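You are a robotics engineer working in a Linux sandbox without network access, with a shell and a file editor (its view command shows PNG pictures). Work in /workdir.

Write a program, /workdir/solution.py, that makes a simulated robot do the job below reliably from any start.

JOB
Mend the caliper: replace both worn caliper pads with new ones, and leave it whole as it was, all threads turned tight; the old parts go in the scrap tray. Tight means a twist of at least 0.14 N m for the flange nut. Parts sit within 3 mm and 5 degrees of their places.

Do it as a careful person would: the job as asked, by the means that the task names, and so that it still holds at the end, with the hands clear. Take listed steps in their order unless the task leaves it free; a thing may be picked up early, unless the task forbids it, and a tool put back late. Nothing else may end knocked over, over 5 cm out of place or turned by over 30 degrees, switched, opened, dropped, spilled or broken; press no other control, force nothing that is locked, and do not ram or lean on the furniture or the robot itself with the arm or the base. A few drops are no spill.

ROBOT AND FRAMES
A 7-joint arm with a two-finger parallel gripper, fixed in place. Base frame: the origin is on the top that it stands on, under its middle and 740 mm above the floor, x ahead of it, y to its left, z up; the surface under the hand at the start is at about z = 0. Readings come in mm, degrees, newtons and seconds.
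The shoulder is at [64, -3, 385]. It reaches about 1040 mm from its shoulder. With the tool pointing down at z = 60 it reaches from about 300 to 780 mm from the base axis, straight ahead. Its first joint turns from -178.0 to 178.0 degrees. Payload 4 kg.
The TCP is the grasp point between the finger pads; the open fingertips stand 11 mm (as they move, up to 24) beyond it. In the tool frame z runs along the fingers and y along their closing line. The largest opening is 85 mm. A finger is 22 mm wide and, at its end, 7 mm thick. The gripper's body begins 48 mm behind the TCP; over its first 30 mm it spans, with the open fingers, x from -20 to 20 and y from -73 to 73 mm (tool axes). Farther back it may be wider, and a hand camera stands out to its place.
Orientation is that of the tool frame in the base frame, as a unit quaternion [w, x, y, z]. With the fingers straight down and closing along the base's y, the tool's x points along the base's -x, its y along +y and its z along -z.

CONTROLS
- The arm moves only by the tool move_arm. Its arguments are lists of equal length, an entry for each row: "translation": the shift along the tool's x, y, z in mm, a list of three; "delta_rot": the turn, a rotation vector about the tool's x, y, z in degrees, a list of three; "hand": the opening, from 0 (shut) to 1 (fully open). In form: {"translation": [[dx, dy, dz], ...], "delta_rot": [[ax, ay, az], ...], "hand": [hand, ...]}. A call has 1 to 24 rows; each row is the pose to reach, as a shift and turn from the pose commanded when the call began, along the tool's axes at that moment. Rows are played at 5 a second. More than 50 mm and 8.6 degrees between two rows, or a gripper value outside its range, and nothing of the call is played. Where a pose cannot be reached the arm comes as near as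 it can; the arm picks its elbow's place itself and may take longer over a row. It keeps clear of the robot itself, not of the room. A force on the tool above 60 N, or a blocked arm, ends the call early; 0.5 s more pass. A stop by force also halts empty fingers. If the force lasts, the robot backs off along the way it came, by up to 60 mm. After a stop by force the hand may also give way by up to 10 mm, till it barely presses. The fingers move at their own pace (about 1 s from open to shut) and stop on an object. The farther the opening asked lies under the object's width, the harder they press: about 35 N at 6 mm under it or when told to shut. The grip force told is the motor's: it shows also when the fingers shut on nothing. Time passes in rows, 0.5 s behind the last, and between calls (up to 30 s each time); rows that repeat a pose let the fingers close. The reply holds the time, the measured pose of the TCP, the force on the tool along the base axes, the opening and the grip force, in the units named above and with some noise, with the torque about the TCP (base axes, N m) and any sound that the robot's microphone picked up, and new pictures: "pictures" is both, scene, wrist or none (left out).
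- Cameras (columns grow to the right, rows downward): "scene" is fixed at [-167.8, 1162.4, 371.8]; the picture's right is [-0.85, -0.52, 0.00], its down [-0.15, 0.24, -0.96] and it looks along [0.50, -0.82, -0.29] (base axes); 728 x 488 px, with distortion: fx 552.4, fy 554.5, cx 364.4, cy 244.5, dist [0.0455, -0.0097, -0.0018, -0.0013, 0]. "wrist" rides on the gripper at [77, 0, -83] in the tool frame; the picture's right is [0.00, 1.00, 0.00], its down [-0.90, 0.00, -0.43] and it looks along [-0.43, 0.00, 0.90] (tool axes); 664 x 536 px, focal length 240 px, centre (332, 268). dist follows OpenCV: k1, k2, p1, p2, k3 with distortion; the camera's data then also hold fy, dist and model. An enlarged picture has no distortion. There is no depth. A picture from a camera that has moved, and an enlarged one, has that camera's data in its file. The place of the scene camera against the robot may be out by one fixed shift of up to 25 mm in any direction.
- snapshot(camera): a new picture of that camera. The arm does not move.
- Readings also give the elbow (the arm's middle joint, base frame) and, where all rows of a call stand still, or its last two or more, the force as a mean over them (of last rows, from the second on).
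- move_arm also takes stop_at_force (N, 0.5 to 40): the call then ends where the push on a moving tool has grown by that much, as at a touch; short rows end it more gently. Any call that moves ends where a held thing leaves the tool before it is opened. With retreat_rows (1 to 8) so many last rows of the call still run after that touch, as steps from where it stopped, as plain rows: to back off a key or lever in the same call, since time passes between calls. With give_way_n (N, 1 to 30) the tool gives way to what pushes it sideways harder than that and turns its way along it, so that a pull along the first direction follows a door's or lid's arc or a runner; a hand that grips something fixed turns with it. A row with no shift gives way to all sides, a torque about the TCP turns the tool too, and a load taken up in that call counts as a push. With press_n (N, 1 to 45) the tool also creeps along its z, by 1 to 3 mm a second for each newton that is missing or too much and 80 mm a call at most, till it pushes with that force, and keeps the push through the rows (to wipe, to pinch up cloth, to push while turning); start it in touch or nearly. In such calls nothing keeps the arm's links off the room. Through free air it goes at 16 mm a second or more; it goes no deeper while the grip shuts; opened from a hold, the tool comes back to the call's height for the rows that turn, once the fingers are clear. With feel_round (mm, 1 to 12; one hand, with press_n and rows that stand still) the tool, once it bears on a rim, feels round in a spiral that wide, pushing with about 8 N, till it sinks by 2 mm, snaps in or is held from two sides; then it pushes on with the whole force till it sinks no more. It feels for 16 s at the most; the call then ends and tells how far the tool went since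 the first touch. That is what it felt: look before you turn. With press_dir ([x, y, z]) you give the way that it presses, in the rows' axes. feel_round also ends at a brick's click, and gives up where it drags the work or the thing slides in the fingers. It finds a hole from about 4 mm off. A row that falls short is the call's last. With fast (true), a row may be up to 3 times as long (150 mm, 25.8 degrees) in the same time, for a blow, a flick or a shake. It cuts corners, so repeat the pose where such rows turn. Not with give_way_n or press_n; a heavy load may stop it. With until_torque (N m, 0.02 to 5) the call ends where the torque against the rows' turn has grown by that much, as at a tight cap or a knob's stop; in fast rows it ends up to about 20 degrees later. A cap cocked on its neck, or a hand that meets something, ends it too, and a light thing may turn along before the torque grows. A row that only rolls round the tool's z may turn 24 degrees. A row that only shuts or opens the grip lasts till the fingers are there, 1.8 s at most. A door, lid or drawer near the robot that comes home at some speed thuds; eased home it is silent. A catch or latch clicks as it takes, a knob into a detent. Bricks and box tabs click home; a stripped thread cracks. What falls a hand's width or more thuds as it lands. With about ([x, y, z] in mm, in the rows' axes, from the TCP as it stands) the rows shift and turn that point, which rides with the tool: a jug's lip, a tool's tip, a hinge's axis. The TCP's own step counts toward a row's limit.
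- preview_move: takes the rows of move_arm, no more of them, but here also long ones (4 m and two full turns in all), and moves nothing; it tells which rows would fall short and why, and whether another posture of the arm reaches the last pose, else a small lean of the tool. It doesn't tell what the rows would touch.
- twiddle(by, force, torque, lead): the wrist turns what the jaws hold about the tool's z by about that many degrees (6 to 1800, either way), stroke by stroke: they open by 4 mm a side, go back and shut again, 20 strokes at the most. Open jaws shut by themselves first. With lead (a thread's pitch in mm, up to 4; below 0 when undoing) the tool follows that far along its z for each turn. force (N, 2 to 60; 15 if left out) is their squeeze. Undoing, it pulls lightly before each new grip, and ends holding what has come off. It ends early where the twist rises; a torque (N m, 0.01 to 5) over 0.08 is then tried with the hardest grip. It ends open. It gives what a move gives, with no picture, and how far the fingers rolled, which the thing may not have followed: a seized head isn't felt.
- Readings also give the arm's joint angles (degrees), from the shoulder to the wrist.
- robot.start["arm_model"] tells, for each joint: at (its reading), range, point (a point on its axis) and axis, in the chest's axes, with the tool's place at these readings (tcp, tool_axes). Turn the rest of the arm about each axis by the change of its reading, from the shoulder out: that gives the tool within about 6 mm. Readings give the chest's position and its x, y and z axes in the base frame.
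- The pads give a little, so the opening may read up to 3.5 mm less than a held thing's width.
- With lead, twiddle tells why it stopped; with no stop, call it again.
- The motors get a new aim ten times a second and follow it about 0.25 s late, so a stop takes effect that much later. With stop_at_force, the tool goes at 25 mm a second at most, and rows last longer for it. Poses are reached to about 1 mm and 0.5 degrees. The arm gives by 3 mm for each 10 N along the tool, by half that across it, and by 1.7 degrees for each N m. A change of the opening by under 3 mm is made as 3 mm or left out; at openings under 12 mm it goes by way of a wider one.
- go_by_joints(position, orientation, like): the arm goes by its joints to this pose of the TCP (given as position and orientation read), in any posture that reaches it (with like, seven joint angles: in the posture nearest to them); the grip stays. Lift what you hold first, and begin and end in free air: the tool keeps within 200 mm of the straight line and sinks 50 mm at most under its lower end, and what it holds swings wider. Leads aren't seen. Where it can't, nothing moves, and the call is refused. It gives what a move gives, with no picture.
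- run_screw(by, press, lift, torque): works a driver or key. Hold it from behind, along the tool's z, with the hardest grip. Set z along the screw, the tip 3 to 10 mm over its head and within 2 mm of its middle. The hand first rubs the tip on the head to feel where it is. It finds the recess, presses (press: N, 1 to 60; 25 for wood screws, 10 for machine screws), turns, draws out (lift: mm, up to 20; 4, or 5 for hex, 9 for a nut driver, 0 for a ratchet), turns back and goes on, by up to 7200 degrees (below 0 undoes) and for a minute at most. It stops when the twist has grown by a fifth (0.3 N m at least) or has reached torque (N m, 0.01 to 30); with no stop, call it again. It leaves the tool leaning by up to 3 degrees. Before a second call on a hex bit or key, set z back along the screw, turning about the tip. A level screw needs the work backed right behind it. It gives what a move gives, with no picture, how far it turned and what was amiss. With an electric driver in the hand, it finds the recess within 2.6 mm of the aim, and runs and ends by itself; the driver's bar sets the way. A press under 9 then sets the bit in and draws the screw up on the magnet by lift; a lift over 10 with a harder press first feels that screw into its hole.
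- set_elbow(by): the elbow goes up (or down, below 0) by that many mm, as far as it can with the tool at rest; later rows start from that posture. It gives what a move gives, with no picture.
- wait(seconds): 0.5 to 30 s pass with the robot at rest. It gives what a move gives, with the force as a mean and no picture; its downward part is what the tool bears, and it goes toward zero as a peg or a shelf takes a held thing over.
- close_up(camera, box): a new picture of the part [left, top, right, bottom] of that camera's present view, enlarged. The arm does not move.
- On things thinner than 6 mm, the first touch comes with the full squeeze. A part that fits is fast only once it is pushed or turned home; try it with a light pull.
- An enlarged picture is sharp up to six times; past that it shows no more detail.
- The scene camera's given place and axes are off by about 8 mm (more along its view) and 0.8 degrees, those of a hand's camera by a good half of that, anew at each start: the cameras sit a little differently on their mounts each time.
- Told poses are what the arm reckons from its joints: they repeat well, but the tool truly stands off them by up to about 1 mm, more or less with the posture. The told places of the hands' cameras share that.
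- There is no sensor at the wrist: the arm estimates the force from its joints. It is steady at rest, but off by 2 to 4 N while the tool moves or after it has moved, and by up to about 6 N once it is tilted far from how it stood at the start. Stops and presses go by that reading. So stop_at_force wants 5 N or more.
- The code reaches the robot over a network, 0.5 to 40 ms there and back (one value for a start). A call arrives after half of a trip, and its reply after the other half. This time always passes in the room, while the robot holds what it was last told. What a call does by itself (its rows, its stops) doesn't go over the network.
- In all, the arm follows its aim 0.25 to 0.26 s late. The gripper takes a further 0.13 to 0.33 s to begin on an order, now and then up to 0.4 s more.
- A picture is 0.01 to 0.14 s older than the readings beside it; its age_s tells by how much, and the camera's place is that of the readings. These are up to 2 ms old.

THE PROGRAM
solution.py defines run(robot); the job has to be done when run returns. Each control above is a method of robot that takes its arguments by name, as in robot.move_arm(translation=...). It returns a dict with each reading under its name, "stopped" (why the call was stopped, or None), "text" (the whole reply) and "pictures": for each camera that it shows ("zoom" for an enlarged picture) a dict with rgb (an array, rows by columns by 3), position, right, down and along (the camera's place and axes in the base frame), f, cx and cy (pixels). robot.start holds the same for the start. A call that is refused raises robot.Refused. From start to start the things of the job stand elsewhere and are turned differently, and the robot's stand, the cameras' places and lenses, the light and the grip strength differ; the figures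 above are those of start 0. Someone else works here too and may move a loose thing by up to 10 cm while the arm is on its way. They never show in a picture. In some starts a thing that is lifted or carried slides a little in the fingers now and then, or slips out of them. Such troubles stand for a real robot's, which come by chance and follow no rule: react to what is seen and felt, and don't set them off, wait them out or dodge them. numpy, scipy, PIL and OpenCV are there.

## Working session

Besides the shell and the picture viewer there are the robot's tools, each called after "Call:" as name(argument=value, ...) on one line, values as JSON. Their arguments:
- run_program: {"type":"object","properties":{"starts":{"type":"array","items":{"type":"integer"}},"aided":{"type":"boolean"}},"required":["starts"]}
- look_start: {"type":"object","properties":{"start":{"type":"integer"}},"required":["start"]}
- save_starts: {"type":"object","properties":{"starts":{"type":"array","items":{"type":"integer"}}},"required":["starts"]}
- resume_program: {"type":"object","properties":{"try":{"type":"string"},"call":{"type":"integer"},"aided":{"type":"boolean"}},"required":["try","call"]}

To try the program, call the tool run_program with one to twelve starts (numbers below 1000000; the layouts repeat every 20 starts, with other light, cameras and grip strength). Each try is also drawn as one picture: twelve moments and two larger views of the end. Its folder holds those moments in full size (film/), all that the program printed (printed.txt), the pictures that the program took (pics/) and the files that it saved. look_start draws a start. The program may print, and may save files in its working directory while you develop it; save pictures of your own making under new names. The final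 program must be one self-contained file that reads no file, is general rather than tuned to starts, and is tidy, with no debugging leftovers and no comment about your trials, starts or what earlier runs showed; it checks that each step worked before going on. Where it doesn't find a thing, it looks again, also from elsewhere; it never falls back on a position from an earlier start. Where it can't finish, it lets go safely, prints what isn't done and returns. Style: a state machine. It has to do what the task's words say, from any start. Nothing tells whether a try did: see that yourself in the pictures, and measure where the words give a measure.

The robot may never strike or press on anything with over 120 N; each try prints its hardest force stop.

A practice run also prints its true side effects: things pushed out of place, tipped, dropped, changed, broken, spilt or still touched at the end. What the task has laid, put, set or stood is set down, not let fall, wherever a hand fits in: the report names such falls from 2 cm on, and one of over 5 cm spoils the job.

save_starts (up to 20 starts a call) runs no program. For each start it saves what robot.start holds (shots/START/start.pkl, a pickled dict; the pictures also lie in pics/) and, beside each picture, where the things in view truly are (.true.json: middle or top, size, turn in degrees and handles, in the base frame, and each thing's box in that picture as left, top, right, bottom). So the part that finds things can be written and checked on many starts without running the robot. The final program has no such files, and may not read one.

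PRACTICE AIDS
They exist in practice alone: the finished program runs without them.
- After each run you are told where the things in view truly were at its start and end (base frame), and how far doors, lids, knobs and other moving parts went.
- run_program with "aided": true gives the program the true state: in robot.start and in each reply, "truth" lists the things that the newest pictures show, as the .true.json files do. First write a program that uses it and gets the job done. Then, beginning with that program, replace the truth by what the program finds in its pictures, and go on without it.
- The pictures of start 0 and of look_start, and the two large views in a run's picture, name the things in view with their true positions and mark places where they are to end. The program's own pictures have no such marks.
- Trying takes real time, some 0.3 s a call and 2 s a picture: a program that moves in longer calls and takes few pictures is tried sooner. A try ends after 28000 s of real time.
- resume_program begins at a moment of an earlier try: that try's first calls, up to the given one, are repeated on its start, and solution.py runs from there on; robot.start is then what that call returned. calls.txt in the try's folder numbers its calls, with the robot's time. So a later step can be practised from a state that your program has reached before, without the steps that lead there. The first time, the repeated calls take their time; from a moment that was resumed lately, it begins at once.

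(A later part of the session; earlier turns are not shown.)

View /tmp/m.png

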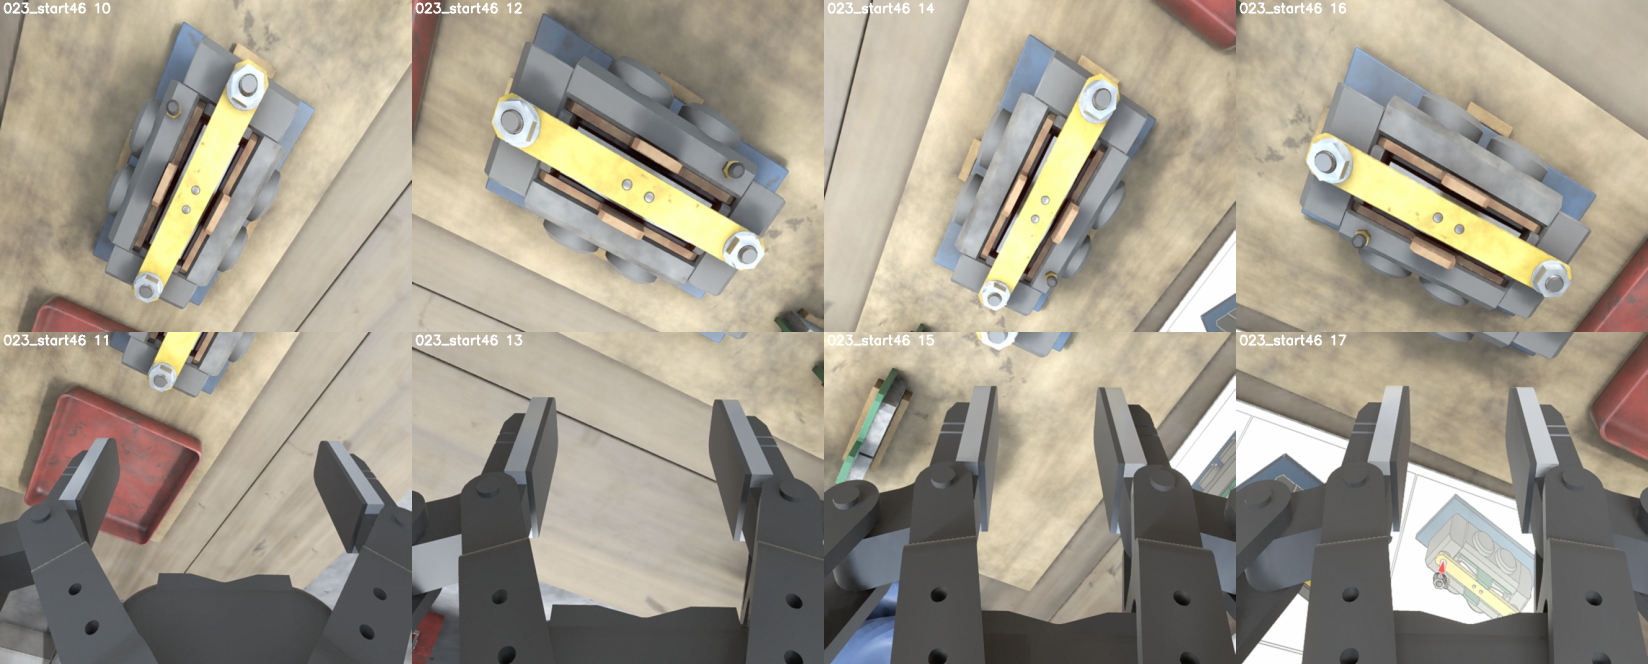

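```bash
cd /workdir && cat src/a_vision.py
```

```text
"""Mends the brake caliper: nuts off, retainer off, worn pads to the scrap tray, new pads in, all back and tight.

Things are found by their colour and then measured by fitting their shapes to the edges in the hand camera's
pictures. Lengths are in mm and angles in degrees. A pose is a 4 x 4 matrix in the base frame. The hand's frame is
the tool's turned over: its fingers point along -z and close along y, and the camera rides on its -x side.
"""
from enum import Enum, auto
from functools import lru_cache
from typing import NamedTuple

import cv2
import numpy as np
from numpy.linalg import inv, norm
from scipy.spatial import ConvexHull
from scipy.spatial.transform import Rotation


class Trouble(Exception):
    """A step did not work out."""


# ---------------------------------------------------------------------------------------------------------- poses

def pose(position=(0, 0, 0), yaw=0.0, pitch=0.0, roll=0.0):
    """Turned about z, then about its own y, then about its own x."""
    matrix = np.eye(4)
    matrix[:3, :3] = Rotation.from_euler('ZYX', [yaw, pitch, roll], degrees=True).as_matrix()
    matrix[:3, 3] = position
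    return matrix


def nudge(twist):
    """The pose of a shift and a small turn, given as a rotation vector."""
    matrix = pose(twist[:3])
    matrix[:3, :3] = Rotation.from_rotvec(twist[3:], degrees=True).as_matrix()
    return matrix


def apply(matrix, points):
    return np.asarray(points, float) @ matrix[:3, :3].T + matrix[:3, 3]


def raised(place, height):
    return pose((0, 0, height)) @ place


def yaw_of(place):
    return np.degrees(np.arctan2(place[1, 0], place[0, 0]))


def lean(place, other=np.eye(4)):
    """The angle between the z axes of two poses."""
    return np.degrees(np.arccos(np.clip(place[:3, 2] @ other[:3, 2], -1, 1)))


def apart(place, other):
    return norm(place[:3, 3] - other[:3, 3])


def wrap(angle, period=360):
    return (angle + period / 2) % period - period / 2


# --------------------------------------------------------------------------------------------------------- shapes

def prism(outline, low, high, axis=2):
    """The corners of an outline that is drawn out along an axis."""
    return np.vstack([np.insert(np.array(outline, float), axis, end, axis=1) for end in (low, high)])


def oblong(left, right, near, far, chamfer=0.0):
    return [(x + i * chamfer * k, y + j * chamfer * (1 - k))
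            for x, i in ((left, 1), (right, -1)) for y, j in ((near, 1), (far, -1)) for k in (0, 1)]


def polygon(radius, sides=24, centre=(0, 0)):
    angles = np.arange(sides) * 2 * np.pi / sides
    return np.column_stack([np.cos(angles), np.sin(angles)]) * radius + centre


class Solid:
    """A convex piece with points along its edges and on its faces. One without a colour is only in the way."""

    def __init__(self, corners, colour=None, spacing=2.0):
        self.corners, self.colour = np.array(corners, float), colour
        hull = ConvexHull(self.corners)
        self.planes = np.unique(hull.equations.round(6), axis=0)
        normals, scatter = hull.equations[:, :3], np.random.default_rng(0)
        edges, faces = [], []
        for i, triangle in enumerate(self.corners[hull.simplices]):
            for k, j in enumerate(hull.neighbors[i]):
                if j > i and normals[i] @ normals[j] < 0.9999:
                    a, b = np.delete(triangle, k, axis=0)
                    count = int(np.ceil(norm(b - a) / spacing))
                    edges += [[a + (b - a) * (n + 0.5) / count, (b - a) / norm(b - a), normals[i], normals[j]]
                              for n in range(count)]
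            area = norm(np.cross(triangle[1] - triangle[0], triangle[2] - triangle[0])) / 2
            shares = scatter.dirichlet([1, 1, 1], int(area / (1.5 * spacing) ** 2 + scatter.random()))
            faces += [[point, normals[i]] for point in shares @ triangle]
        self.edges, self.faces = np.reshape(edges, (-1, 4, 3)), np.reshape(faces, (-1, 2, 3))

    def distance(self, points):
        """Roughly how far outside the points are."""
        return (points @ self.planes[:, :3].T + self.planes[:, 3]).max(axis=1)

    def hides(self, points, eye, margin):
        """Which of the points lie behind this piece, as seen from the eye."""
        height = points @ self.planes[:, :3].T + self.planes[:, 3] - margin
        rate = (eye - points) @ self.planes[:, :3].T
        crossing = -height / np.where(np.abs(rate) < 1e-9, 1e-9, rate)
        enter = np.where(rate <= -1e-9, crossing, 0).max(axis=1).clip(0)
        leave = np.where(rate > -1e-9, crossing, 1).min(axis=1).clip(None, 1)
        return enter < leave


class Shape:
    """The pieces of a thing. A bore through the first piece is given by its rim: (x, y, z, radius)."""

    def __init__(self, *solids, bores=()):
        self.solids = solids
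        self.corners = np.vstack([solid.corners for solid in solids])
        self.skin = np.vstack([points[:, 0] for solid in solids for points in (solid.edges, solid.faces)])
        self.middle = (self.corners.min(axis=0) + self.corners.max(axis=0)) / 2
        self.edges, self.edge_colours = self._outer('edges', bores)
        self.faces, self.face_colours = self._outer('faces', bores)
        for x, y, z, radius in bores:
            rim = [[(x + radius * c, y + radius * s, z), (-s, c, 0), (0, 0, 1), (-c, -s, 0)] for c, s in polygon(1)]
            self.edges = np.vstack([self.edges, rim])
            self.edge_colours = np.append(self.edge_colours, [solids[0].colour] * len(rim))

    def _outer(self, kind, bores):
        """The edge or face points that no other piece covers, with their colours."""
        kept, colours = [], []
        for solid in self.solids:
            samples = getattr(solid, kind)
            keep = np.full(len(samples), solid.colour is not None)
            for other in self.solids:
                if other is not solid:
                    keep &= other.distance(samples[:, 0]) > 0.05
            for x, y, _, radius in bores:
                keep &= norm(samples[:, 0, :2] - (x, y), axis=1) > radius + 0.5
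            kept.append(samples[keep])
            colours += [solid.colour] * keep.sum()
        return np.vstack(kept), np.array(colours)

    def distance(self, points):
        return np.min([solid.distance(points) for solid in self.solids], axis=0)


# The caliper's frame lies on the board under its middle: y along the studs, x toward the bleed nipple.
BOARD_TOP, TRAY_FLOOR = 12.0, 4.0
STUD_Y, THREAD_TRAVEL, THREAD_PITCH = 70.0, 9.0, 1.5
SLOT_X, SLOT_Z, RETAINER_Z, NUT_Z = 20.4, 28.0, 79.0, 87.0
NUT_FLATS, RETAINER_WIDTH, TAB_WIDTH, PAD_THICKNESS = 17.0, 22.0, 28.0, 5.0


def caliper_shape():
    solids = [Solid(prism(oblong(-59.8, 59.8, -99.8, 99.8), 0, 9.3), 'blue', 3),
              Solid(prism(oblong(-5.8, 5.8, -46.7, 46.7), 30, 69.4), 'grey'),
              Solid(prism(polygon(5, 6, (32, -42)), 70, 93))]
    for s in (-1, 1):
        wall = [(23.2, 9), (23.2, 69.6), (24.8, 74), (38.1, 74), (44, 65.8), (44, 9)]
        end = [(57.5, 9), (57.5, 73.9), (80, 73.9), (86, 65.8), (86, 9)]
        stud = (0, s * STUD_Y)
        solids += [Solid(prism(np.multiply(wall, (s, 1)), -56.6, 56.6, axis=1), 'grey', 3),
                   Solid(prism(np.multiply(end, (s, 1)), -35.6, 35.6, axis=0), 'grey', 3),
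                   Solid(prism(oblong(-16.7, 16.7, s * 49.4, s * 55.8), 30, 73.5), 'grey'),
                   Solid(prism(polygon(10.1, 24, stud), 70, RETAINER_Z), 'grey'),
                   Solid([*prism(polygon(4.9, 16, stud), 75, 101), *prism(polygon(4.1, 16, stud), 76, 101.8)], 'grey')]
        solids += [Solid(prism(polygon(23, 12, (y, 44)), s * 40, s * 58, axis=0), spacing=6) for y in (-26, 26)]
    return Shape(*solids)


def pad_shape(colour, lining):
    """The frame lies in the middle of the backing's lower edge, with the lining toward +x."""
    return Shape(Solid(prism(oblong(-55, 55, 0, 44, 3.9), -2.5, 2.5, axis=0), colour),
                 Solid(prism(oblong(-14, 14, 35, 66, 3), -2.5, 2.5, axis=0), colour),
                 Solid(prism(oblong(-48, 48, 1, 43, 3), 0, 2.5 + lining, axis=0), 'grey'))


def tray_shape():
    """The frame lies under the tray's middle."""
    walls = [oblong(s * 82, s * 85, -82, 82) for s in (-1, 1)] + [oblong(-77, 77, s * 87, s * 90) for s in (-1, 1)]
    return Shape(Solid(prism(oblong(-84, 84, -89, 89, 6), 0, TRAY_FLOOR), 'red', 5),
                 *[Solid(prism(wall, 1, 30), 'red', 5) for wall in walls])


CALIPER, TRAY = caliper_shape(), tray_shape()
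NEW_PAD, WORN_PAD = pad_shape('green', 11), pad_shape('rust', 3)
RETAINER = Shape(Solid(prism(oblong(-11.1, 11.1, -83, 83, 5.1), 1, 8), 'yellow'),
                 Solid(prism(oblong(-13, 13, -42, 42), -6, -1), spacing=6),
                 bores=[(0, s * STUD_Y, 8, 5.2) for s in (-1, 1)])
NUT = Shape(Solid(prism(polygon(9.8, 6), 0.5, 10.8), 'steel', 1.2), Solid(prism(polygon(10.8), 0, 1.7), 'steel', 1.5),
            bores=[(0, 0, 10.8, 5.2)])
FINGER = Shape(*[Solid(prism(oblong(-11, 11, 0, 37, 2.5), low, high, axis=1), 'grey', 1)
                 for low, high in ((0, 1.45), (1.6, 6.7))])


def tip_depth(gap):
    """How far the fingertips stand beyond the TCP; they swing on links."""
    return np.sqrt(57.15 ** 2 - (gap / 2 - 5.8) ** 2) - 32.85


@lru_cache(maxsize=None)
def hand_shape(gap):
    """The room that the fingers, their links, the body and the camera take up."""
    side, tip = gap / 2, -tip_depth(gap)
    solids = [Solid(prism(oblong(-38, 38, -42, 42, 14), 74, 220), spacing=8),
              Solid(prism(oblong(-20, 20, -30, 30), 48, 80), spacing=8)]
    for s in (-1, 1):
        finger = [(side + 3, tip + 8), (side + 13, tip + 8), (side + 26, tip + 36), (side + 3, tip + 40)]
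        links = [(side + 2, tip + 34), (side + 20, tip + 30), (52 + side / 2, 50), (52 + side / 2, 78), (4, 62)]
        solids += [Solid(prism(oblong(-11, 11, s * (side - 1), s * (side + 7)), tip, tip + 37), spacing=3),
                   Solid(prism(np.multiply(finger, (s, 1)), -9, 9, axis=0), spacing=4),
                   Solid(prism(np.multiply(links, (s, 1)), -20, 20, axis=0), spacing=6)]
    return Shape(*solids)


CAMERA_HOUSING = Shape(Solid(prism(oblong(-105, -35, -25, 25), 70, 125), spacing=8))
LEAFLET = Shape(Solid(prism([(192, -12), (325, 260), (400, -12)], -210, 210, axis=1), spacing=50))


# ------------------------------------------------------------------------------------------------------- pictures

# Each colour is a stretch in the plane of log(red / green) and log(blue / green): its two ends and its breadth.
COLOURS = {
    'grey': ((-0.03, 0.04), (0.01, -0.03), 0.06),
    'steel': ((-0.05, 0.06), (0.02, -0.06), 0.06),
    'blue': ((-0.06, 0.08), (-0.25, 0.30), 0.06),
    'wood': ((0.06, -0.12), (0.12, -0.23), 0.06),
    'rust': ((0.19, -0.18), (0.24, -0.29), 0.07),
    'red': ((0.33, -0.02), (0.80, -0.03), 0.10),
    'green': ((-0.21, -0.21), (-0.56, -0.23), 0.14),
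    'yellow': ((0.00, -0.46), (0.18, -1.20), 0.14),
}
SHINY = ('rust', 'yellow')


def likeness(rgb, colour):
    """How well white-balanced pixels match a colour, from 0 to 1."""
    first, last, breadth = (np.array(entry) for entry in COLOURS[colour])
    tint = np.log((rgb[..., ::2] + 8) / (rgb[..., 1:2] + 8)) - first
    share = (tint @ (last - first) / norm(last - first) ** 2).clip(0, 1)
    return 1 / (1 + (norm(tint - share[..., None] * (last - first), axis=-1) / breadth) ** 4)


def likenesses(rgb, colours):
    """The same with a colour for each row of pixels. Shiny things also pass where glare has bleached them."""
    match = np.zeros(rgb.shape[:-1])
    for colour in set(colours):
        pixels = rgb[colours == colour]
        glare = np.clip((pixels.max(axis=-1) - 230) / 25, 0, 0.8) * (colour in SHINY)
        match[colours == colour] = np.maximum(likeness(pixels, colour), glare)
    return match


def camera_pose(picture):
    camera = pose(picture['position'])
    axes = np.column_stack([picture[axis] for axis in ('right', 'down', 'along')])
    camera[:3, :3] = Rotation.from_matrix(axes).as_matrix()
    return camera


class View:
    """A picture with its camera. Things in it are given as pairs of a shape and a pose."""

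    def __init__(self, picture, camera, white, hand=None, gap=None):
        self.image = cv2.GaussianBlur(np.float32(picture['rgb'] * max(white) / white).clip(0, 255), (0, 0), 0.7)
        self.focal, self.centre = picture['f'], np.array([picture['cx'], picture['cy']]) - 0.5
        self.camera, self.hand, self.gap = camera, hand, gap

    def project(self, points):
        local = apply(inv(self.camera), points)
        return local[..., :2] / local[..., 2:].clip(1) * self.focal + self.centre

    def on_level(self, pixels, height):
        """Where the rays through these pixels meet a level plane."""
        rays = np.insert((pixels - self.centre) / self.focal, 2, 1, axis=-1) @ self.camera[:3, :3].T
        return self.camera[:3, 3] + rays * (height - self.camera[2, 3]) / rays[..., 2:].clip(None, -0.02)

    def sample(self, pixels):
        grid = np.float32(pixels).reshape(len(pixels), -1, 2)
        found = cv2.remap(self.image, grid, None, cv2.INTER_LINEAR, borderMode=cv2.BORDER_REPLICATE)
        return found.reshape(pixels.shape[:-1] + (3,))

    def shows(self, points, others=(), own=None):
        """Which points are in the picture, and not behind the hand, other things or the thing they belong to."""
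        pixels = self.project(points)
        shown = ((pixels > 3) & (pixels < np.array(self.image.shape[1::-1]) - 4)).all(axis=1)
        screens = [(*thing, 0.3) for thing in others] + ([(*own, -0.05)] if own else [])
        if self.hand is not None and not (own and own[0] is FINGER):
            screens.append((hand_shape(round(self.gap)), self.hand, -0.4))
        for shape, place, margin in screens:
            local, eye = apply(inv(place), points), apply(inv(place), self.camera[:3, 3])
            for solid in shape.solids:
                shown[shown] = ~solid.hides(local[shown], eye, margin)
        return shown

    def faces(self, shape, place, others=()):
        """The points of a thing's faces that can be seen, with the colours that they should have."""
        points, normals = apply(place, shape.faces[:, 0]), shape.faces[:, 1] @ place[:3, :3].T
        sight = self.camera[:3, 3] - points
        keep = (normals * sight).sum(axis=1) > 0.15 * norm(sight, axis=1)
        keep[keep] = self.shows(points[keep], others, (shape, place))
        return points[keep], shape.face_colours[keep]

    def blobs(self, colour):
        """The pixels of each patch of a colour."""
        mask = np.uint8(likeness(self.image, colour) > 0.5)
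        count, labels = cv2.connectedComponents(cv2.dilate(mask, np.ones((3, 3), np.uint8)))
        pixels, owners = np.column_stack([columns, rows]), labels[rows, columns]
        return [pixels[owners == label] for label in np.flatnonzero(np.bincount(owners, minlength=count) >= 20)]


def likeliest_caliper(view):
    """The pose, of all within the arm's reach, at which the colours in a view are most like the whole caliper's."""
    probes = {'blue': [(x, y, 9) for x in (-52, 52) for y in range(-90, 91, 20)],
              'grey': [(x, y, 72) for x in (-32, 32) for y in range(-75, 76, 15)],
              'yellow': [(0, y, NUT_Z) for y in range(-50, 51, 10)],
              'wood': [(x, y, 0) for x, y in polygon(1) * (105, 135)]}
    spots = np.mgrid[-700:701:8, -700:701:8, BOARD_TOP:BOARD_TOP + 1].reshape(3, -1).T
    spots = spots[(np.abs(norm(spots, axis=1) - 500) < 200) & view.shows(spots)]
    yaws = range(-90, 90, 10)
    scores = np.ones((len(yaws), len(spots)))
    for colour, points in probes.items():
        chart = cv2.blur(np.float32(likeness(view.image, colour)), (3, 3))
        for row, yaw in zip(scores, yaws):
            pixels = np.float32(view.project(spots[:, None] + apply(pose(yaw=yaw), points)))
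            row *= cv2.remap(chart, pixels, None, cv2.INTER_NEAREST).mean(axis=1) + (0.5 if colour in SHINY else 0.1)
    turn, spot = np.unravel_index(scores.argmax(), scores.shape)
    return pose(spots[spot], yaws[turn])


def footprint(points):
    """The middle, length, width and yaw (with y along it) of the smallest level oblong round some points."""
    middle, (a, b), angle = cv2.minAreaRect(np.float32(points[:, :2]))
    return np.array(middle), max(a, b), min(a, b), angle + (90 if a > b else 0)


# -------------------------------------------------------------------------------------------------------- fitting

class Trace:
    """The edges of a picture that lie within reach of the visible edges of a shape."""

    def __init__(self, view, shape, place, reach, others=()):
        points = apply(place, shape.edges[:, 0])
        tangent, first, second = (shape.edges[:, 1:] @ place[:3, :3].T).transpose(1, 0, 2)
        sight = view.camera[:3, 3] - points
        sight /= norm(sight, axis=1, keepdims=True)
        facing = np.stack([(first * sight).sum(axis=1), (second * sight).sum(axis=1)])
        outline = facing.min(axis=0) < 0.02
        keep = (facing.max(axis=0) > 0.06) & (outline | ((first * second).sum(axis=1) < 0.85))
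        keep &= np.abs((tangent * sight).sum(axis=1)) < 0.95
        keep[keep] = view.shows(points[keep], others, (shape, place))
        across = np.cross(tangent[keep], sight[keep])
        outward = np.copysign(1, (across * (first + second)[keep]).sum(axis=1, keepdims=True))
        self.points, self.outline = points[keep], outline[keep]
        self.across = across * outward / norm(across, axis=1, keepdims=True)
        self.offsets = self.strengths = self.pixel = np.zeros((0, 1))
        if keep.any():
            self._search(view, shape.edge_colours[keep], reach)

    def _search(self, view, colours, reach):
        """Finds the steps in colour across each edge point, and weighs them by the colours on their two sides."""
        pixels = view.project(self.points)
        stride = (view.project(self.points + 0.1 * self.across) - pixels) / 0.1
        self.pixel = 1 / norm(stride, axis=1, keepdims=True)
        rung, ladder = np.maximum(reach / 10, 0.7 * self.pixel), np.arange(-14, 15)
        rgb = view.sample(pixels[:, None] + (rung * ladder)[..., None] * stride[:, None])
        contrast = norm(rgb[:, 2:] - rgb[:, :-2], axis=2) / (norm(rgb[:, 2:] + rgb[:, :-2], axis=2) / 2 + 60)
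        before, here, after = contrast[:, 1:-3], contrast[:, 2:-2], contrast[:, 3:-1]
        peak = (here > before) & (here >= after)
        self.offsets = rung * (ladder[3:-3] + peak * (after - before) / np.maximum(2 * here - before - after, 1e-6) / 2)
        match = likenesses(rgb, colours)
        inside, outside = match[:, :-6], match[:, 6:]
        gate = np.where(self.outline[:, None], inside * (1 - 0.6 * outside), 0.4 * inside * outside)
        self.strengths = peak * gate * here ** 2 / (here ** 2 + 0.06 ** 2)

    def rates(self, frame):
        """How far each point moves across its edge for a twist that is given in this frame."""
        points, across = apply(inv(frame), self.points), self.across @ frame[:3, :3]
        return np.hstack([across, np.radians(np.cross(points, across))])

    def pull(self, moved, width):
        """Where the picture's edges draw each point once it has moved so far, and how strongly."""
        width = np.maximum(width, 0.7 * self.pixel)
        near = self.strengths * np.exp(-0.5 * ((self.offsets - moved[:, None]) / width) ** 2)
        total = near.sum(axis=1)
        return (near * self.offsets).sum(axis=1) / (total + 1e-9), total / (total + 0.15)


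def settle(terms, slack, so_far, reach):
    """The twist that brings traces, each with its rates, onto the edges; slack is how far it is likely to go."""
    stiffness, twist = 1 / np.square(slack), np.zeros(len(slack))
    for width in np.geomspace(reach / 2, reach / 5, 6):
        matrix, vector = np.diag(stiffness), -stiffness * so_far
        for trace, rates in terms:
            offsets, weights = trace.pull(rates @ twist, width)
            matrix += rates.T @ (rates * weights[:, None])
            vector += rates.T @ (weights * offsets)
        twist = np.linalg.solve(matrix, vector)
    return twist


# How far a thing is likely to be from a guess: along x, y and z, and about them.
LEVEL = (20, 20, 0.05, 0.02, 0.02, 20)
LOOSE = (10, 10, 5, 8, 8, 10)
SEATED = (2.5, 2.5, 2.5, 0.5, 0.5, 1)
CLAMPED = (2, 2, 0.15, 0.02, 0.02, 0.5)
THREADED = (0.2, 0.2, 5, 0.02, 0.02, 20)
GRIPPED = (4, 0.3, 4, 0.4, 8, 0.4)
PINCHED = (1.2, 0.3, 4, 0.4, 3, 0.4)


def upright(shape, place):
    """A level frame in the middle of a thing, with y along it."""
    return pose(apply(place, shape.middle), yaw_of(place @ pose(yaw=90)) - 90)


def fit(shape, place, views, slack, reach, others=(), pivot=None):
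    """Moves a shape from a guess onto the edges in the views, about its middle or about a pivot."""
    pivot, so_far = upright(shape, place) if pivot is None else pivot, np.zeros(6)
    for stage in [r for r in (16, 8, 4, 4, 2, 2, 1, 1) if r <= reach]:
        traces = [Trace(view, shape, place, stage, others) for view in views]
        twist = settle([(trace, trace.rates(pivot)) for trace in traces], slack, so_far, stage)
        place, pivot = pivot @ nudge(twist) @ inv(pivot) @ place, pivot @ pose(twist[:3])
        so_far += twist
    return place


def agreement(shape, place, views, others=()):
    """How well the views show a thing at a pose, from 0 to 1: by its edges and by its colours."""
    edges, colours = [], []
    for view in views:
        trace = Trace(view, shape, place, 1, others)
        edges += list(trace.pull(np.zeros(len(trace.points)), 0.5)[1])
        points, wanted = view.faces(shape, place, others)
        if len(points):
            colours += list(likenesses(view.sample(view.project(points)), wanted))
    return np.sum(edges) / max(len(edges), 40) * np.sum(colours) / max(len(colours), 10)


def best_fit(shape, guesses, views, slack, reach, others=(), pivot=None):
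    """Fits from each guess, then hops on from the best while that gives a better one: its agreement and its pose."""
    strides = np.diag([2 * reach] * 3 + list(slack[3:]))[np.array(slack) >= 3]
    score, best = 0.0, guesses[0]
    for _ in range(6):
        places = [fit(shape, guess, views, slack, reach, others, pivot) for guess in guesses]
        scores = [agreement(shape, place, views, others) for place in places]
        if max(scores, default=0) <= 1.05 * score:
            break
        score, best = max(scores), places[np.argmax(scores)]
        frame = upright(shape, best) if pivot is None else pivot
        guesses = [frame @ nudge(way * stride) @ inv(frame) @ best for stride in strides for way in (-1, 1)]
    return score, best


def calibrate(views, finger_views, caliper):
    """Corrects the views' cameras till the caliper stands still in them and the fingers are where they must be.

    Returns the correction, as a pose in the frame of the camera as told, and the caliper's pose.
    """
    mount, so_far = np.eye(4), np.zeros(12)
    for stage, reach in enumerate((16, 8, 8, 4, 4, 2, 2, 4, 2, 2, 1, 1, 1)):
        with_fingers = stage > 6
        things, terms = [(CALIPER, caliper), (RETAINER, raised(caliper, RETAINER_Z))], []
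        for view in views:
            for thing, other in (things, things[::-1]):
                trace = Trace(view, *thing, reach, [other])
                terms.append((trace, np.hstack([-trace.rates(view.camera), trace.rates(caliper)])))
        for view in finger_views * with_fingers:
            for turn in (0, 180):
                finger = view.hand @ pose(yaw=turn) @ pose((0, view.gap / 2, -tip_depth(view.gap)))
                trace = Trace(view, FINGER, finger, reach)
                terms.append((trace, np.pad(-trace.rates(view.camera), ((0, 0), (0, 6)))))
        slack = (6, 6, 6, 0.3, 0.3, 0.3, 20, 20, 1 if with_fingers else 0.02, 0.002, 0.002, 20)
        twist = settle(terms, slack, so_far, reach)
        so_far += twist
        mount, caliper = mount @ nudge(twist[:6]), caliper @ nudge(twist[6:])
        for view in views + finger_views:
            view.camera = view.camera @ nudge(twist[:6])
    return mount, caliper
```

```bash
cd /workdir && cat src/b_robot.py
```

```text
# ------------------------------------------------------------------------------------------------------ the robot

FLIP = np.diag([-1.0, 1.0, -1.0, 1.0])
FULL_OPENING, ROWS_PER_CALL, STROKE = 85.0, 24, 239.0
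TRAVEL_LEVEL = 140.0


def bearing(place):
    return np.degrees(np.arctan2(place[1, 3], place[0, 3] - 60))


def wrist_angle(hand):
    """About where the arm's last joint stands when the hand has this pose."""
    return wrap(yaw_of(hand) + 180 - bearing(hand))


def strain(hand):
    """How awkward a pose is for the arm: by the turn of its wrist, and by a hand that leans away from it."""
    return abs(wrist_angle(hand)) + 400 * max(hand[:2, 2] @ hand[:2, 3] / norm(hand[:2, 3]), 0)


def lookout(point, height, wrist, aside=50.0):
    """A pose of the hand for looking down at a point, with the TCP so far aside that the camera is over it."""
    place = pose((*point[:2], height))
    return place @ pose(yaw=wrist - 180 + bearing(place)) @ pose((aside, 0, 0))


class Arm:
    """Moves the hand. Every move is reckoned from where the hand is measured to be."""

    def __init__(self, robot):
        self.robot, self.reading, self.opening = robot, robot.start, FULL_OPENING
        model = robot.start['arm_model']
        shoulder, elbow, wrist = np.array(model['point'])[[1, 3, 5]]
        self.shoulder, self.hand_length = shoulder + robot.start['chest position'], norm(wrist - model['tcp'])
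        self.length = norm(elbow - shoulder) + norm(wrist - elbow)

    @property
    def hand(self):
        tool = pose(self.reading['position'])
        tool[:3, :3] = Rotation.from_quat(np.roll(self.reading['orientation'], -1)).as_matrix()
        return tool @ FLIP

    @property
    def gap(self):
        return self.reading['finger_gap']

    def holds(self, width):
        return self.reading['gripper_force'] > 5 and abs(self.gap - width) < 4

    def _play(self, steps, openings, **options):
        """Plays rows that are given in the hand's frame, and tells whether a touch ended them."""
        steps = FLIP @ np.array(steps) @ FLIP
        try:
            self.reading = self.robot.move_arm(
                translation=steps[:, :3, 3].tolist(),
                delta_rot=Rotation.from_matrix(steps[:, :3, :3]).as_rotvec(degrees=True).tolist(),
                hand=[opening / FULL_OPENING for opening in openings], **options)
        except self.robot.Refused as refusal:
            raise Trouble(f'a move was refused: {refusal}')
        self.opening, stopped = openings[-1], self.reading['stopped']
        if stopped and 'as much as was asked' not in stopped:
            raise Trouble(stopped)
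        return bool(stopped)

    def _path(self, waypoints, step):
        """Poses in short steps through the waypoints, turning the way round that the wrist can go."""
        def unwound(place, wrist):
            yaw, pitch, roll = Rotation.from_matrix(place[:3, :3]).as_euler('ZYX', degrees=True)
            return np.array([*place[:3, 3], yaw + 360 * round((wrist - 180 + bearing(place) - yaw) / 360), pitch, roll])

        rows = [unwound(self.hand, self.reading['joint angles'][-1])]
        for waypoint in waypoints:
            start, end = rows[-1], unwound(waypoint, 0)
            count = int(max(norm((end - start)[:3]) / step, np.abs(end - start)[3:].sum() / 7.5)) + 1
            rows += list(np.linspace(start, end, count + 1)[1:])
        return [pose(row[:3], *row[3:]) for row in rows[1:] + rows[-1:]]

    def go(self, *waypoints, opening=None, step=40, **options):
        """Moves through the waypoints, and tells whether a touch ended the move."""
        path, opening = self._path(waypoints, step), self.opening if opening is None else opening
        for first in range(0, len(path), ROWS_PER_CALL):
            steps = [inv(self.hand) @ place for place in path[first:first + ROWS_PER_CALL]]
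            if self._play(steps, [opening] * len(steps), **options):
                return True
        if not options and (apart(self.hand, path[-1]) > 8 or lean(self.hand, path[-1]) > 4):
            raise Trouble('the arm fell short of a pose')
        return False

    def travel(self, target, load=(), opening=None):
        """Goes up, across and down, so that the fingers and the corners of a load pass over everything."""
        points = np.vstack([[(0, 0, -25)], *load])
        level = TRAVEL_LEVEL - min((points @ place[2, :3]).min() for place in (self.hand, target))
        if self.hand[2, 3] < level - 5:
            self.go(raised(self.hand, level - self.hand[2, 3]))
        self.go(raised(target, max(level - target[2, 3], 0)), target, opening=opening)

    def reaches(self, target):
        return 0.36 < norm(apply(target, (0, 0, self.hand_length)) - self.shoulder) / self.length < 0.98

    def lower(self, target, depth=0.0, beyond=0.0):
        """Comes straight down on a pose whose last stretch leads into something; tells how far above it that ended."""
        for height in (12, 4):
            above = raised(target, depth + height)
            if self.hand[2, 3] > above[2, 3] - 2 and self.go(above, step=10, stop_at_force=15):
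                return self.hand[2, 3] - target[2, 3]
        last = np.inf
        while self.go(raised(target, -beyond), step=2.5, stop_at_force=8):
            short = self.hand[2, 3] - target[2, 3]
            if short < 2 or short > last - 1:
                break
            last = short
        return self.hand[2, 3] - target[2, 3]

    def pull(self, height):
        """Lifts slowly, and tells whether what is held came along freely."""
        target = raised(self.hand, height)
        return any(not self.go(target, step=4, stop_at_force=12) for _ in range(2))

    def set_fingers(self, opening):
        self._play([np.eye(4)] * 2, [opening] * 2)

    def screw(self, angle, dwell):
        """Turns a held nut down its thread, and keeps up the twist for some seconds."""
        self._play([pose((0, 0, -angle / 360 * THREAD_PITCH), -angle)] * 2, [0, 0])
        if dwell:
            self.reading = self.robot.wait(seconds=dwell)

    def stroke(self, way, opening):
        """Takes a nut, turns it along its thread (1 tightens, -1 undoes), lets go and turns back."""
        angles = np.linspace(0, way * STROKE, 11)
        forth = [pose((0, 0, -angle / 360 * THREAD_PITCH), -angle) for angle in (*angles, angles[-1])]
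        back = [forth[-1] @ pose(yaw=angle) for angle in (*angles, angles[-1])]
        self._play(forth + back, [0] * len(forth) + [opening] * len(back))


class Eye:
    """Takes pictures with the hand camera."""

    def __init__(self, arm):
        self.arm, self.first = arm, arm.robot.snapshot(camera='wrist')['pictures']['wrist']
        self.told, self.mount = inv(arm.hand) @ camera_pose(self.first), np.eye(4)
        self.size = np.array(self.first['rgb'].shape[1::-1])
        width, height = self.size
        grey_palm = self.first['rgb'][height - 36:height - 6, width // 2 - 60:width // 2 + 60].mean(axis=(0, 1))
        self.white = grey_palm / grey_palm.mean()

    def view(self, picture):
        hand = camera_pose(picture) @ inv(self.told)
        hand[:3, 3] = self.arm.hand[:3, 3]
        return View(picture, hand @ self.told @ self.mount, self.white, hand, self.arm.gap)

    def whole(self):
        return self.view(self.arm.robot.snapshot(camera='wrist')['pictures']['wrist'])

    def look(self, points, margin=12):
        """An enlarged view of some points and their surroundings."""
        local = apply(inv(self.arm.hand @ self.told @ self.mount), points)
        local = np.vstack([local + (side * margin, side * margin, 0) for side in (-1, 1)])
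        pixels = local[:, :2] / local[:, 2:].clip(1) * self.first['f'] + (self.first['cx'], self.first['cy'])
        low, high = pixels.min(axis=0).clip(0, self.size), pixels.max(axis=0).clip(0, self.size)
        half = self.size * max(*(high - low) / self.size, 1 / 6) / 2
        middle = ((low + high) / 2).clip(half, self.size - half)
        box = np.round([*(middle - half), *(middle + half)]).astype(int).tolist()
        return self.view(self.arm.robot.close_up(camera='wrist', box=box)['pictures']['zoom'])

    def balance(self, view, shape, place, others):
        """Takes the white balance from the grey faces of a thing."""
        points, colours = view.faces(shape, place, others)
        rgb = view.sample(view.project(points[colours == 'grey'])) + 1
        self.white = self.white * np.median(rgb / rgb.mean(axis=1, keepdims=True), axis=0)
```

```bash
cd /workdir && sed -n 1,330p src/c_job.py
```

```text
# ------------------------------------------------------------------------------------------------------ the parts

class Grip(NamedTuple):
    place: np.ndarray  # of the hand, in the part's frame
    width: float
    effort: float  # grips with less are tried first

    @property
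    def opening(self):
        return self.width + 13


def grip_at(tips, width, yaw, pitch=0.0, effort=0.0):
    """A grip with the middle of the fingertips at a point of the part."""
    return Grip(pose(tips, yaw, pitch) @ pose((0, 0, tip_depth(width))), width, effort)


class Kind(NamedTuple):
    name: str
    shape: Shape
    colour: str
    period: int  # the turn about z that leaves it as it was
    postures: list  # the pitches at which it comes to rest
    grips: list
    reach: float = 4  # how far its edges are sought from where they should be
    held_slack: tuple = GRIPPED


FACE_GRIPS = [grip_at((0, 0, 48.7), PAD_THICKNESS, yaw) for yaw in (-90, 90)]
EDGE_GRIPS = [grip_at((8.2 * side, 0, 54.9), TAB_WIDTH, 90 - 90 * side, -42, 200) for side in (1, -1)]
NUTS = Kind('flange nut', NUT, 'steel', 60, [0, 180, 104],
            [grip_at((0, 0, 2.6), NUT_FLATS, yaw) for yaw in range(0, 360, 60)], 2, PINCHED)
RETAINERS = Kind('pad retainer', RETAINER, 'yellow', 180, [0, 90, 180],
                 [grip_at((0, 29 * side, 1.5), RETAINER_WIDTH, -90 * side) for side in (1, -1)], 8)
WORN_PADS = Kind('worn pad', WORN_PAD, 'rust', 360, [90, -90, 0], EDGE_GRIPS)
NEW_PADS = Kind('new pad', NEW_PAD, 'green', 360, [0, 90, -90], FACE_GRIPS + EDGE_GRIPS)
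TRAYS = Kind('scrap tray', TRAY, 'red', 180, [0], [], 8)


class Seat(NamedTuple):
    place: np.ndarray
    slack: tuple = LEVEL  # how freely a part sits there
    depth: float = 0.0  # how far it goes in or over something on its way there
    tilt: float = 0.0  # about its lower edge while it is lowered

    @property
    def entry(self):
        return self.place @ pose(pitch=self.tilt)


def resting(shape, spot, yaw, pitch, floor):
    """The pose of a shape with its middle over a spot and its lowest corner on a floor."""
    place = pose((*spot, 0), yaw, pitch) @ pose(-shape.middle)
    return raised(place, floor - apply(place, shape.corners)[:, 2].min())


# Seats, in the caliper's frame.
STUDS = [Seat(pose((0, s * STUD_Y, NUT_Z + THREAD_TRAVEL)), THREADED, 6) for s in (-1, 1)]
SLOTS = [Seat(pose((s * SLOT_X, 0, SLOT_Z), 90 + 90 * s), SEATED, 46) for s in (-1, 1)]
BRIDGE = Seat(pose((0, 0, RETAINER_Z)), SEATED, 23)
NUT_PARKS = [Seat(pose((112, y, 0))) for y in (-100, -150, -200, -250)]
RETAINER_PARKS = [Seat(resting(RETAINER, (x, y), 0, 0, 0)) for x, y in ((120, 21), (120, -150), (-88, 0))]
# These are in the tray's frame, turned so that x points toward the caliper.
TRAY_SEATS = [Seat(resting(WORN_PAD, (x, 0), 90 - 90 * side, 90 * side, TRAY_FLOOR), tilt=-21 * side)
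              for x in (-38, 34) for side in (1, -1)]


class Thread(Enum):
    FREE = auto()
    CAUGHT = auto()
    SNUG = auto()
    TIGHT = auto()


class Part:
    """A loose thing, with where it was last seen and how freely it sits there."""

    def __init__(self, kind, place=None, slack=LEVEL):
        self.kind, self.shape, self.place, self.slack = kind, kind.shape, place, slack
        self.thread = Thread.CAUGHT  # for a nut on a stud

    @property
    def corners(self):
        return apply(self.place, self.shape.corners)

    @property
    def middle(self):
        return apply(self.place, self.shape.middle)


# -------------------------------------------------------------------------------------------------------- the job

SURE, HOVER, PRISED, PATIENCE = 0.3, 55.0, 1.3, 12


class State(Enum):
    FIND_CALIPER = auto()
    CALIBRATE = auto()
    SURVEY = auto()
    CHOOSE = auto()
    UNDO_NUT = auto()
    PARK_NUT = auto()
    PARK_RETAINER = auto()
    SCRAP_PAD = auto()
    FIT_PAD = auto()
    FIT_RETAINER = auto()
    START_NUT = auto()
    RUN_DOWN_NUT = auto()
    SEAT_NUT = auto()
    TIGHTEN_NUT = auto()
    INSPECT = auto()
    RECOVER = auto()
    GIVE_UP = auto()
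    DONE = auto()


class Job:
    """The state machine. Each state is the method of its name, which returns the next state or raises Trouble."""

    def __init__(self, robot):
        self.arm = Arm(robot)
        self.eye = Eye(self.arm)
        self.caliper, self.calibrated = None, False
        self.tray, self.retainer = Part(TRAYS), Part(RETAINERS)
        self.nuts, self.worn, self.new = ([Part(kind), Part(kind)] for kind in (NUTS, WORN_PADS, NEW_PADS))
        self.part = None  # the one being worked on
        self.grip = self.in_hand = None  # how it is held, and its pose in the hand's frame
        self.troubles = 0

    def run(self):
        state = State.FIND_CALIPER
        while state is not State.DONE:
            try:
                state = getattr(self, state.name.lower())()
            except Trouble as trouble:
                print(f'{state.name}: {trouble}')
                self.troubles += 1
                state = State.RECOVER if self.troubles < PATIENCE else State.GIVE_UP

    # What is where

    @property
    def board(self):
        return self.caliper[2, 3]

    def things(self, without=None):
        """The shapes and poses of everything that is known."""
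        parts = (self.tray, self.retainer, *self.nuts, *self.worn, *self.new)
        return [(CALIPER, self.caliper)] + [(part.shape, part.place) for part in parts
                                            if part is not without and part.place is not None]

    def seated(self, part, seat):
        """Whether a part is in a seat of the caliper. A nut is at any height on its stud."""
        if part is self.part and self.grip:
            return False
        offset = inv(self.caliper @ seat.place) @ part.place
        low, turn = (-THREAD_TRAVEL, 0) if part.kind is NUTS else (0, wrap(yaw_of(offset), part.kind.period))
        return norm(offset[:2, 3]) < 3 and low - 3 < offset[2, 3] < 2.5 and lean(offset) < 6 and abs(turn) < 5

    def fitted(self, part, seats):
        return any(self.seated(part, seat) for seat in seats)

    def free(self, seats, parts):
        return [seat for seat in seats if not any(self.seated(part, seat) for part in parts)]

    def on_caliper(self, part):
        held = part is self.part and self.grip
        return held or (np.abs(apply(inv(self.caliper), part.middle)[:2]) < (60, 100)).all()

    def scrapped(self, pad):
        held = pad is self.part and self.grip
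        return not held and (np.abs(apply(inv(self.tray.place), pad.corners)) < (88, 93, 45)).all()

    def floor_at(self, spot, part):
        """The height at which a part would lie at a spot."""
        if part is self.tray or self.tray.place is None:
            return self.board
        return self.board + TRAY_FLOOR * (np.abs(apply(inv(self.tray.place), (*spot, 0))[:2]) < 85).all()

    def thread_left(self, nut):
        """How far a nut on a stud stands above the retainer."""
        return apply(inv(self.caliper), nut.place[:3, 3])[2] - NUT_Z

    # Looking

    def sight(self, part):
        """Measures a part near where it was, and tells whether it is there."""
        if part.place is None:
            return False
        turns = (0, 20, 40) if part.kind is NUTS else (0,)
        guesses = [part.place @ pose(yaw=turn) for turn in turns]
        view = self.eye.look(part.corners)
        score, place = best_fit(part.shape, guesses, [view], part.slack, part.kind.reach, self.things(part))
        if score > SURE:
            part.place = place
        return score > SURE

    def search(self, part):
        """Looks for a part among the patches of its colour in the whole view, and tells whether it is found."""
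        view, others, shape = self.eye.whole(), self.things(part), part.shape
        size, found = np.ptp(shape.corners, axis=0).max(), []
        twins = [apply(place, shape.middle) for other, place in others if other is shape]
        for blob in view.blobs(part.kind.colour):
            points = view.on_level(blob, self.board + 15)
            spot, length, _, yaw = footprint(points)
            if not 0.5 * size < length < 2 * size or not view.shows(points, others).mean() > 0.3:
                continue
            close, floor, guesses = self.eye.look(points, 20), self.floor_at(spot, part), []
            for pitch in part.kind.postures:
                height = apply(resting(shape, spot, 0, pitch, floor), shape.middle)[2]
                spot = footprint(view.on_level(blob, height))[0]
                turns = (0, 20, 40) if part.kind is NUTS else (0, 90) if part is self.tray else (0, 180)
                guesses += [resting(shape, spot, yaw + turn, pitch, floor) for turn in turns]
            score, place = best_fit(shape, guesses, [close], LEVEL, max(2 * part.kind.reach, 8), others)
            distinct = all(norm(apply(place, shape.middle) - twin) > 12 for twin in twins)
            if distinct and self.room(apply(place, shape.skin), part) > -4:
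                found.append((score, place))
        score, place = max(found, key=lambda entry: entry[0], default=(0, None))
        if score > SURE:
            part.place, part.slack = place, LEVEL
        return score > SURE

    def locate(self, part):
        """Finds a part: from here, or else from above where it was, or else from above the whole board."""
        if self.sight(part):
            return
        near = [] if part.place is None else [lookout(part.middle, 240, *how) for how in ((20, 120), (110,), (-70,))]
        board = [lookout(apply(self.caliper, (0, y, 0)), height, wrist)
                 for y, height, wrist in ((0, 380, 110), (-200, 300, 20), (180, 300, 20), (0, 300, -70))]
        for hand in filter(self.arm.reaches, near + board):
            self.travel(hand, None if self.grip else FULL_OPENING)
            if self.sight(part) or self.search(part):
                return
        raise Trouble(f'the {part.kind.name} is nowhere to be seen')

    def caliper_from_here(self):
        """The caliper as seen from this posture of the arm, which is what counts for a close fit."""
        view, others = self.eye.look(apply(self.caliper, CALIPER.corners), 0), self.things()[1:]
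        return fit(CALIPER, self.caliper, [view], CLAMPED, 2, others)

    def measure_held(self):
        """Measures how the part sits in the fingers, where it may have slid."""
        part, hand = self.part, self.arm.hand
        if not self.arm.holds(self.grip.width):
            raise Trouble(f'the {part.kind.name} has left the fingers')
        view, pivot = self.eye.look(apply(hand @ self.in_hand, part.shape.corners)), pose((0, 0, -15))
        guesses = [raised(view.hand @ self.in_hand, -drop) for drop in (0, 5, 10)]
        score, part.place = best_fit(part.shape, guesses, [view], part.kind.held_slack, min(part.kind.reach, 4),
                                     self.things(part), view.hand @ pivot)
        if score > SURE:
            self.in_hand = inv(view.hand) @ part.place

    # Moving parts

    def travel(self, hand, opening=None):
        self.arm.travel(hand, [apply(self.in_hand, self.part.shape.corners)] if self.grip else [], opening)
        if self.grip:
            self.part.place = self.arm.hand @ self.in_hand

    def room(self, points, part):
        """By how much some points keep clear of the board and of everything but one part."""
        things = self.things(part) + [(LEAFLET, self.caliper)] * (self.retainer.place is not None)
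        gaps = [shape.distance(apply(inv(place), points)).min() for shape, place in things]
        return min(points[:, 2].min() - self.board, *gaps)

    def hand_fits(self, hand, grip, part):
        points = apply(hand, np.vstack([hand_shape(grip.opening).skin, CAMERA_HOUSING.skin]))
        within_range = lean(hand) < 55 and abs(wrist_angle(hand)) < 168 and self.arm.reaches(hand)
        return within_range and self.room(points, part) > -0.5

    def plan(self, part, seats):
        """The easiest grip that suits both where the part is and one of the seats, and that seat."""
        options = []
        for grip in [self.grip._replace(place=inv(self.in_hand))] if self.grip else part.kind.grips:
            for rank, seat in enumerate(seats):
                for turn in range(0, 360, part.kind.period):
                    turned = seat._replace(place=seat.place @ pose(yaw=turn))
                    hands = [turned.entry @ grip.place] + ([] if self.grip else [part.place @ grip.place])
                    effort = grip.effort + 50 * rank + sum(map(strain, hands))
                    options.append((effort, grip, turned, hands))
        for _, grip, seat, hands in sorted(options, key=lambda option: option[0]):
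            if all(self.hand_fits(hand, grip, part) for hand in hands):
                return grip, seat
        raise Trouble(f'there is no way to take the {part.kind.name} where it is to go')

    def take(self, part, seats):
        """Picks a part up so that it can go to one of the seats."""
        for _ in range(3):
            grip, before = self.plan(part, seats)[0], part.place
            self.travel(raised(part.place @ grip.place, HOVER), grip.opening)
            self.locate(part)
            if apart(part.place, before) < 10 and apart(self.arm.hand, raised(before @ grip.place, HOVER)) < 5:
                break
        else:
            raise Trouble(f'the {part.kind.name} is seen at a different place each time')
        grip = self.plan(part, seats)[0]
        self.arm.go(raised(part.place @ grip.place, HOVER - 10), opening=grip.opening)
        if self.arm.lower(part.place @ grip.place) > 2.5:
            raise Trouble(f'the fingers met something above the {part.kind.name}')
        self.arm.set_fingers(0)
        if not self.arm.holds(grip.width):
            raise Trouble(f'the fingers missed the {part.kind.name}')
        self.in_hand = inv(grip.place)
        if not self.arm.pull(50 if part.slack is SEATED else 14):
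            raise Trouble(f'the {part.kind.name} is stuck')
        self.grip = grip

    def put(self, part, seats):
        """Sets the held part down in one of the seats, feeling round a little if it doesn't go in."""
        seat = self.plan(part, seats)[1]
        for shift in ((0, 0), (0, 0), (1.2, 0), (-1.2, 0), (0, 1.2), (0, -1.2)):
            self.travel(raised(seat.entry @ inv(self.in_hand), seat.depth + 30))
            self.measure_held()
            correction = self.caliper_from_here() @ inv(self.caliper) if seat.depth else np.eye(4)
            target = correction @ seat.entry @ pose((*shift, 0)) @ inv(self.in_hand)
            if self.arm.lower(target, seat.depth, beyond=8) < 3:
                break
            self.arm.go(raised(target, seat.depth + 10), step=5)
        else:
            raise Trouble(f'the {part.kind.name} does not go down into its place')
        part.place, part.slack = seat.place, seat.slack
        self.let_go()
        self.locate(part)

    def let_go(self):
        self.arm.set_fingers(self.grip.opening)
        self.grip = None
        self.arm.go(raised(self.arm.hand, 20), step=10)
```

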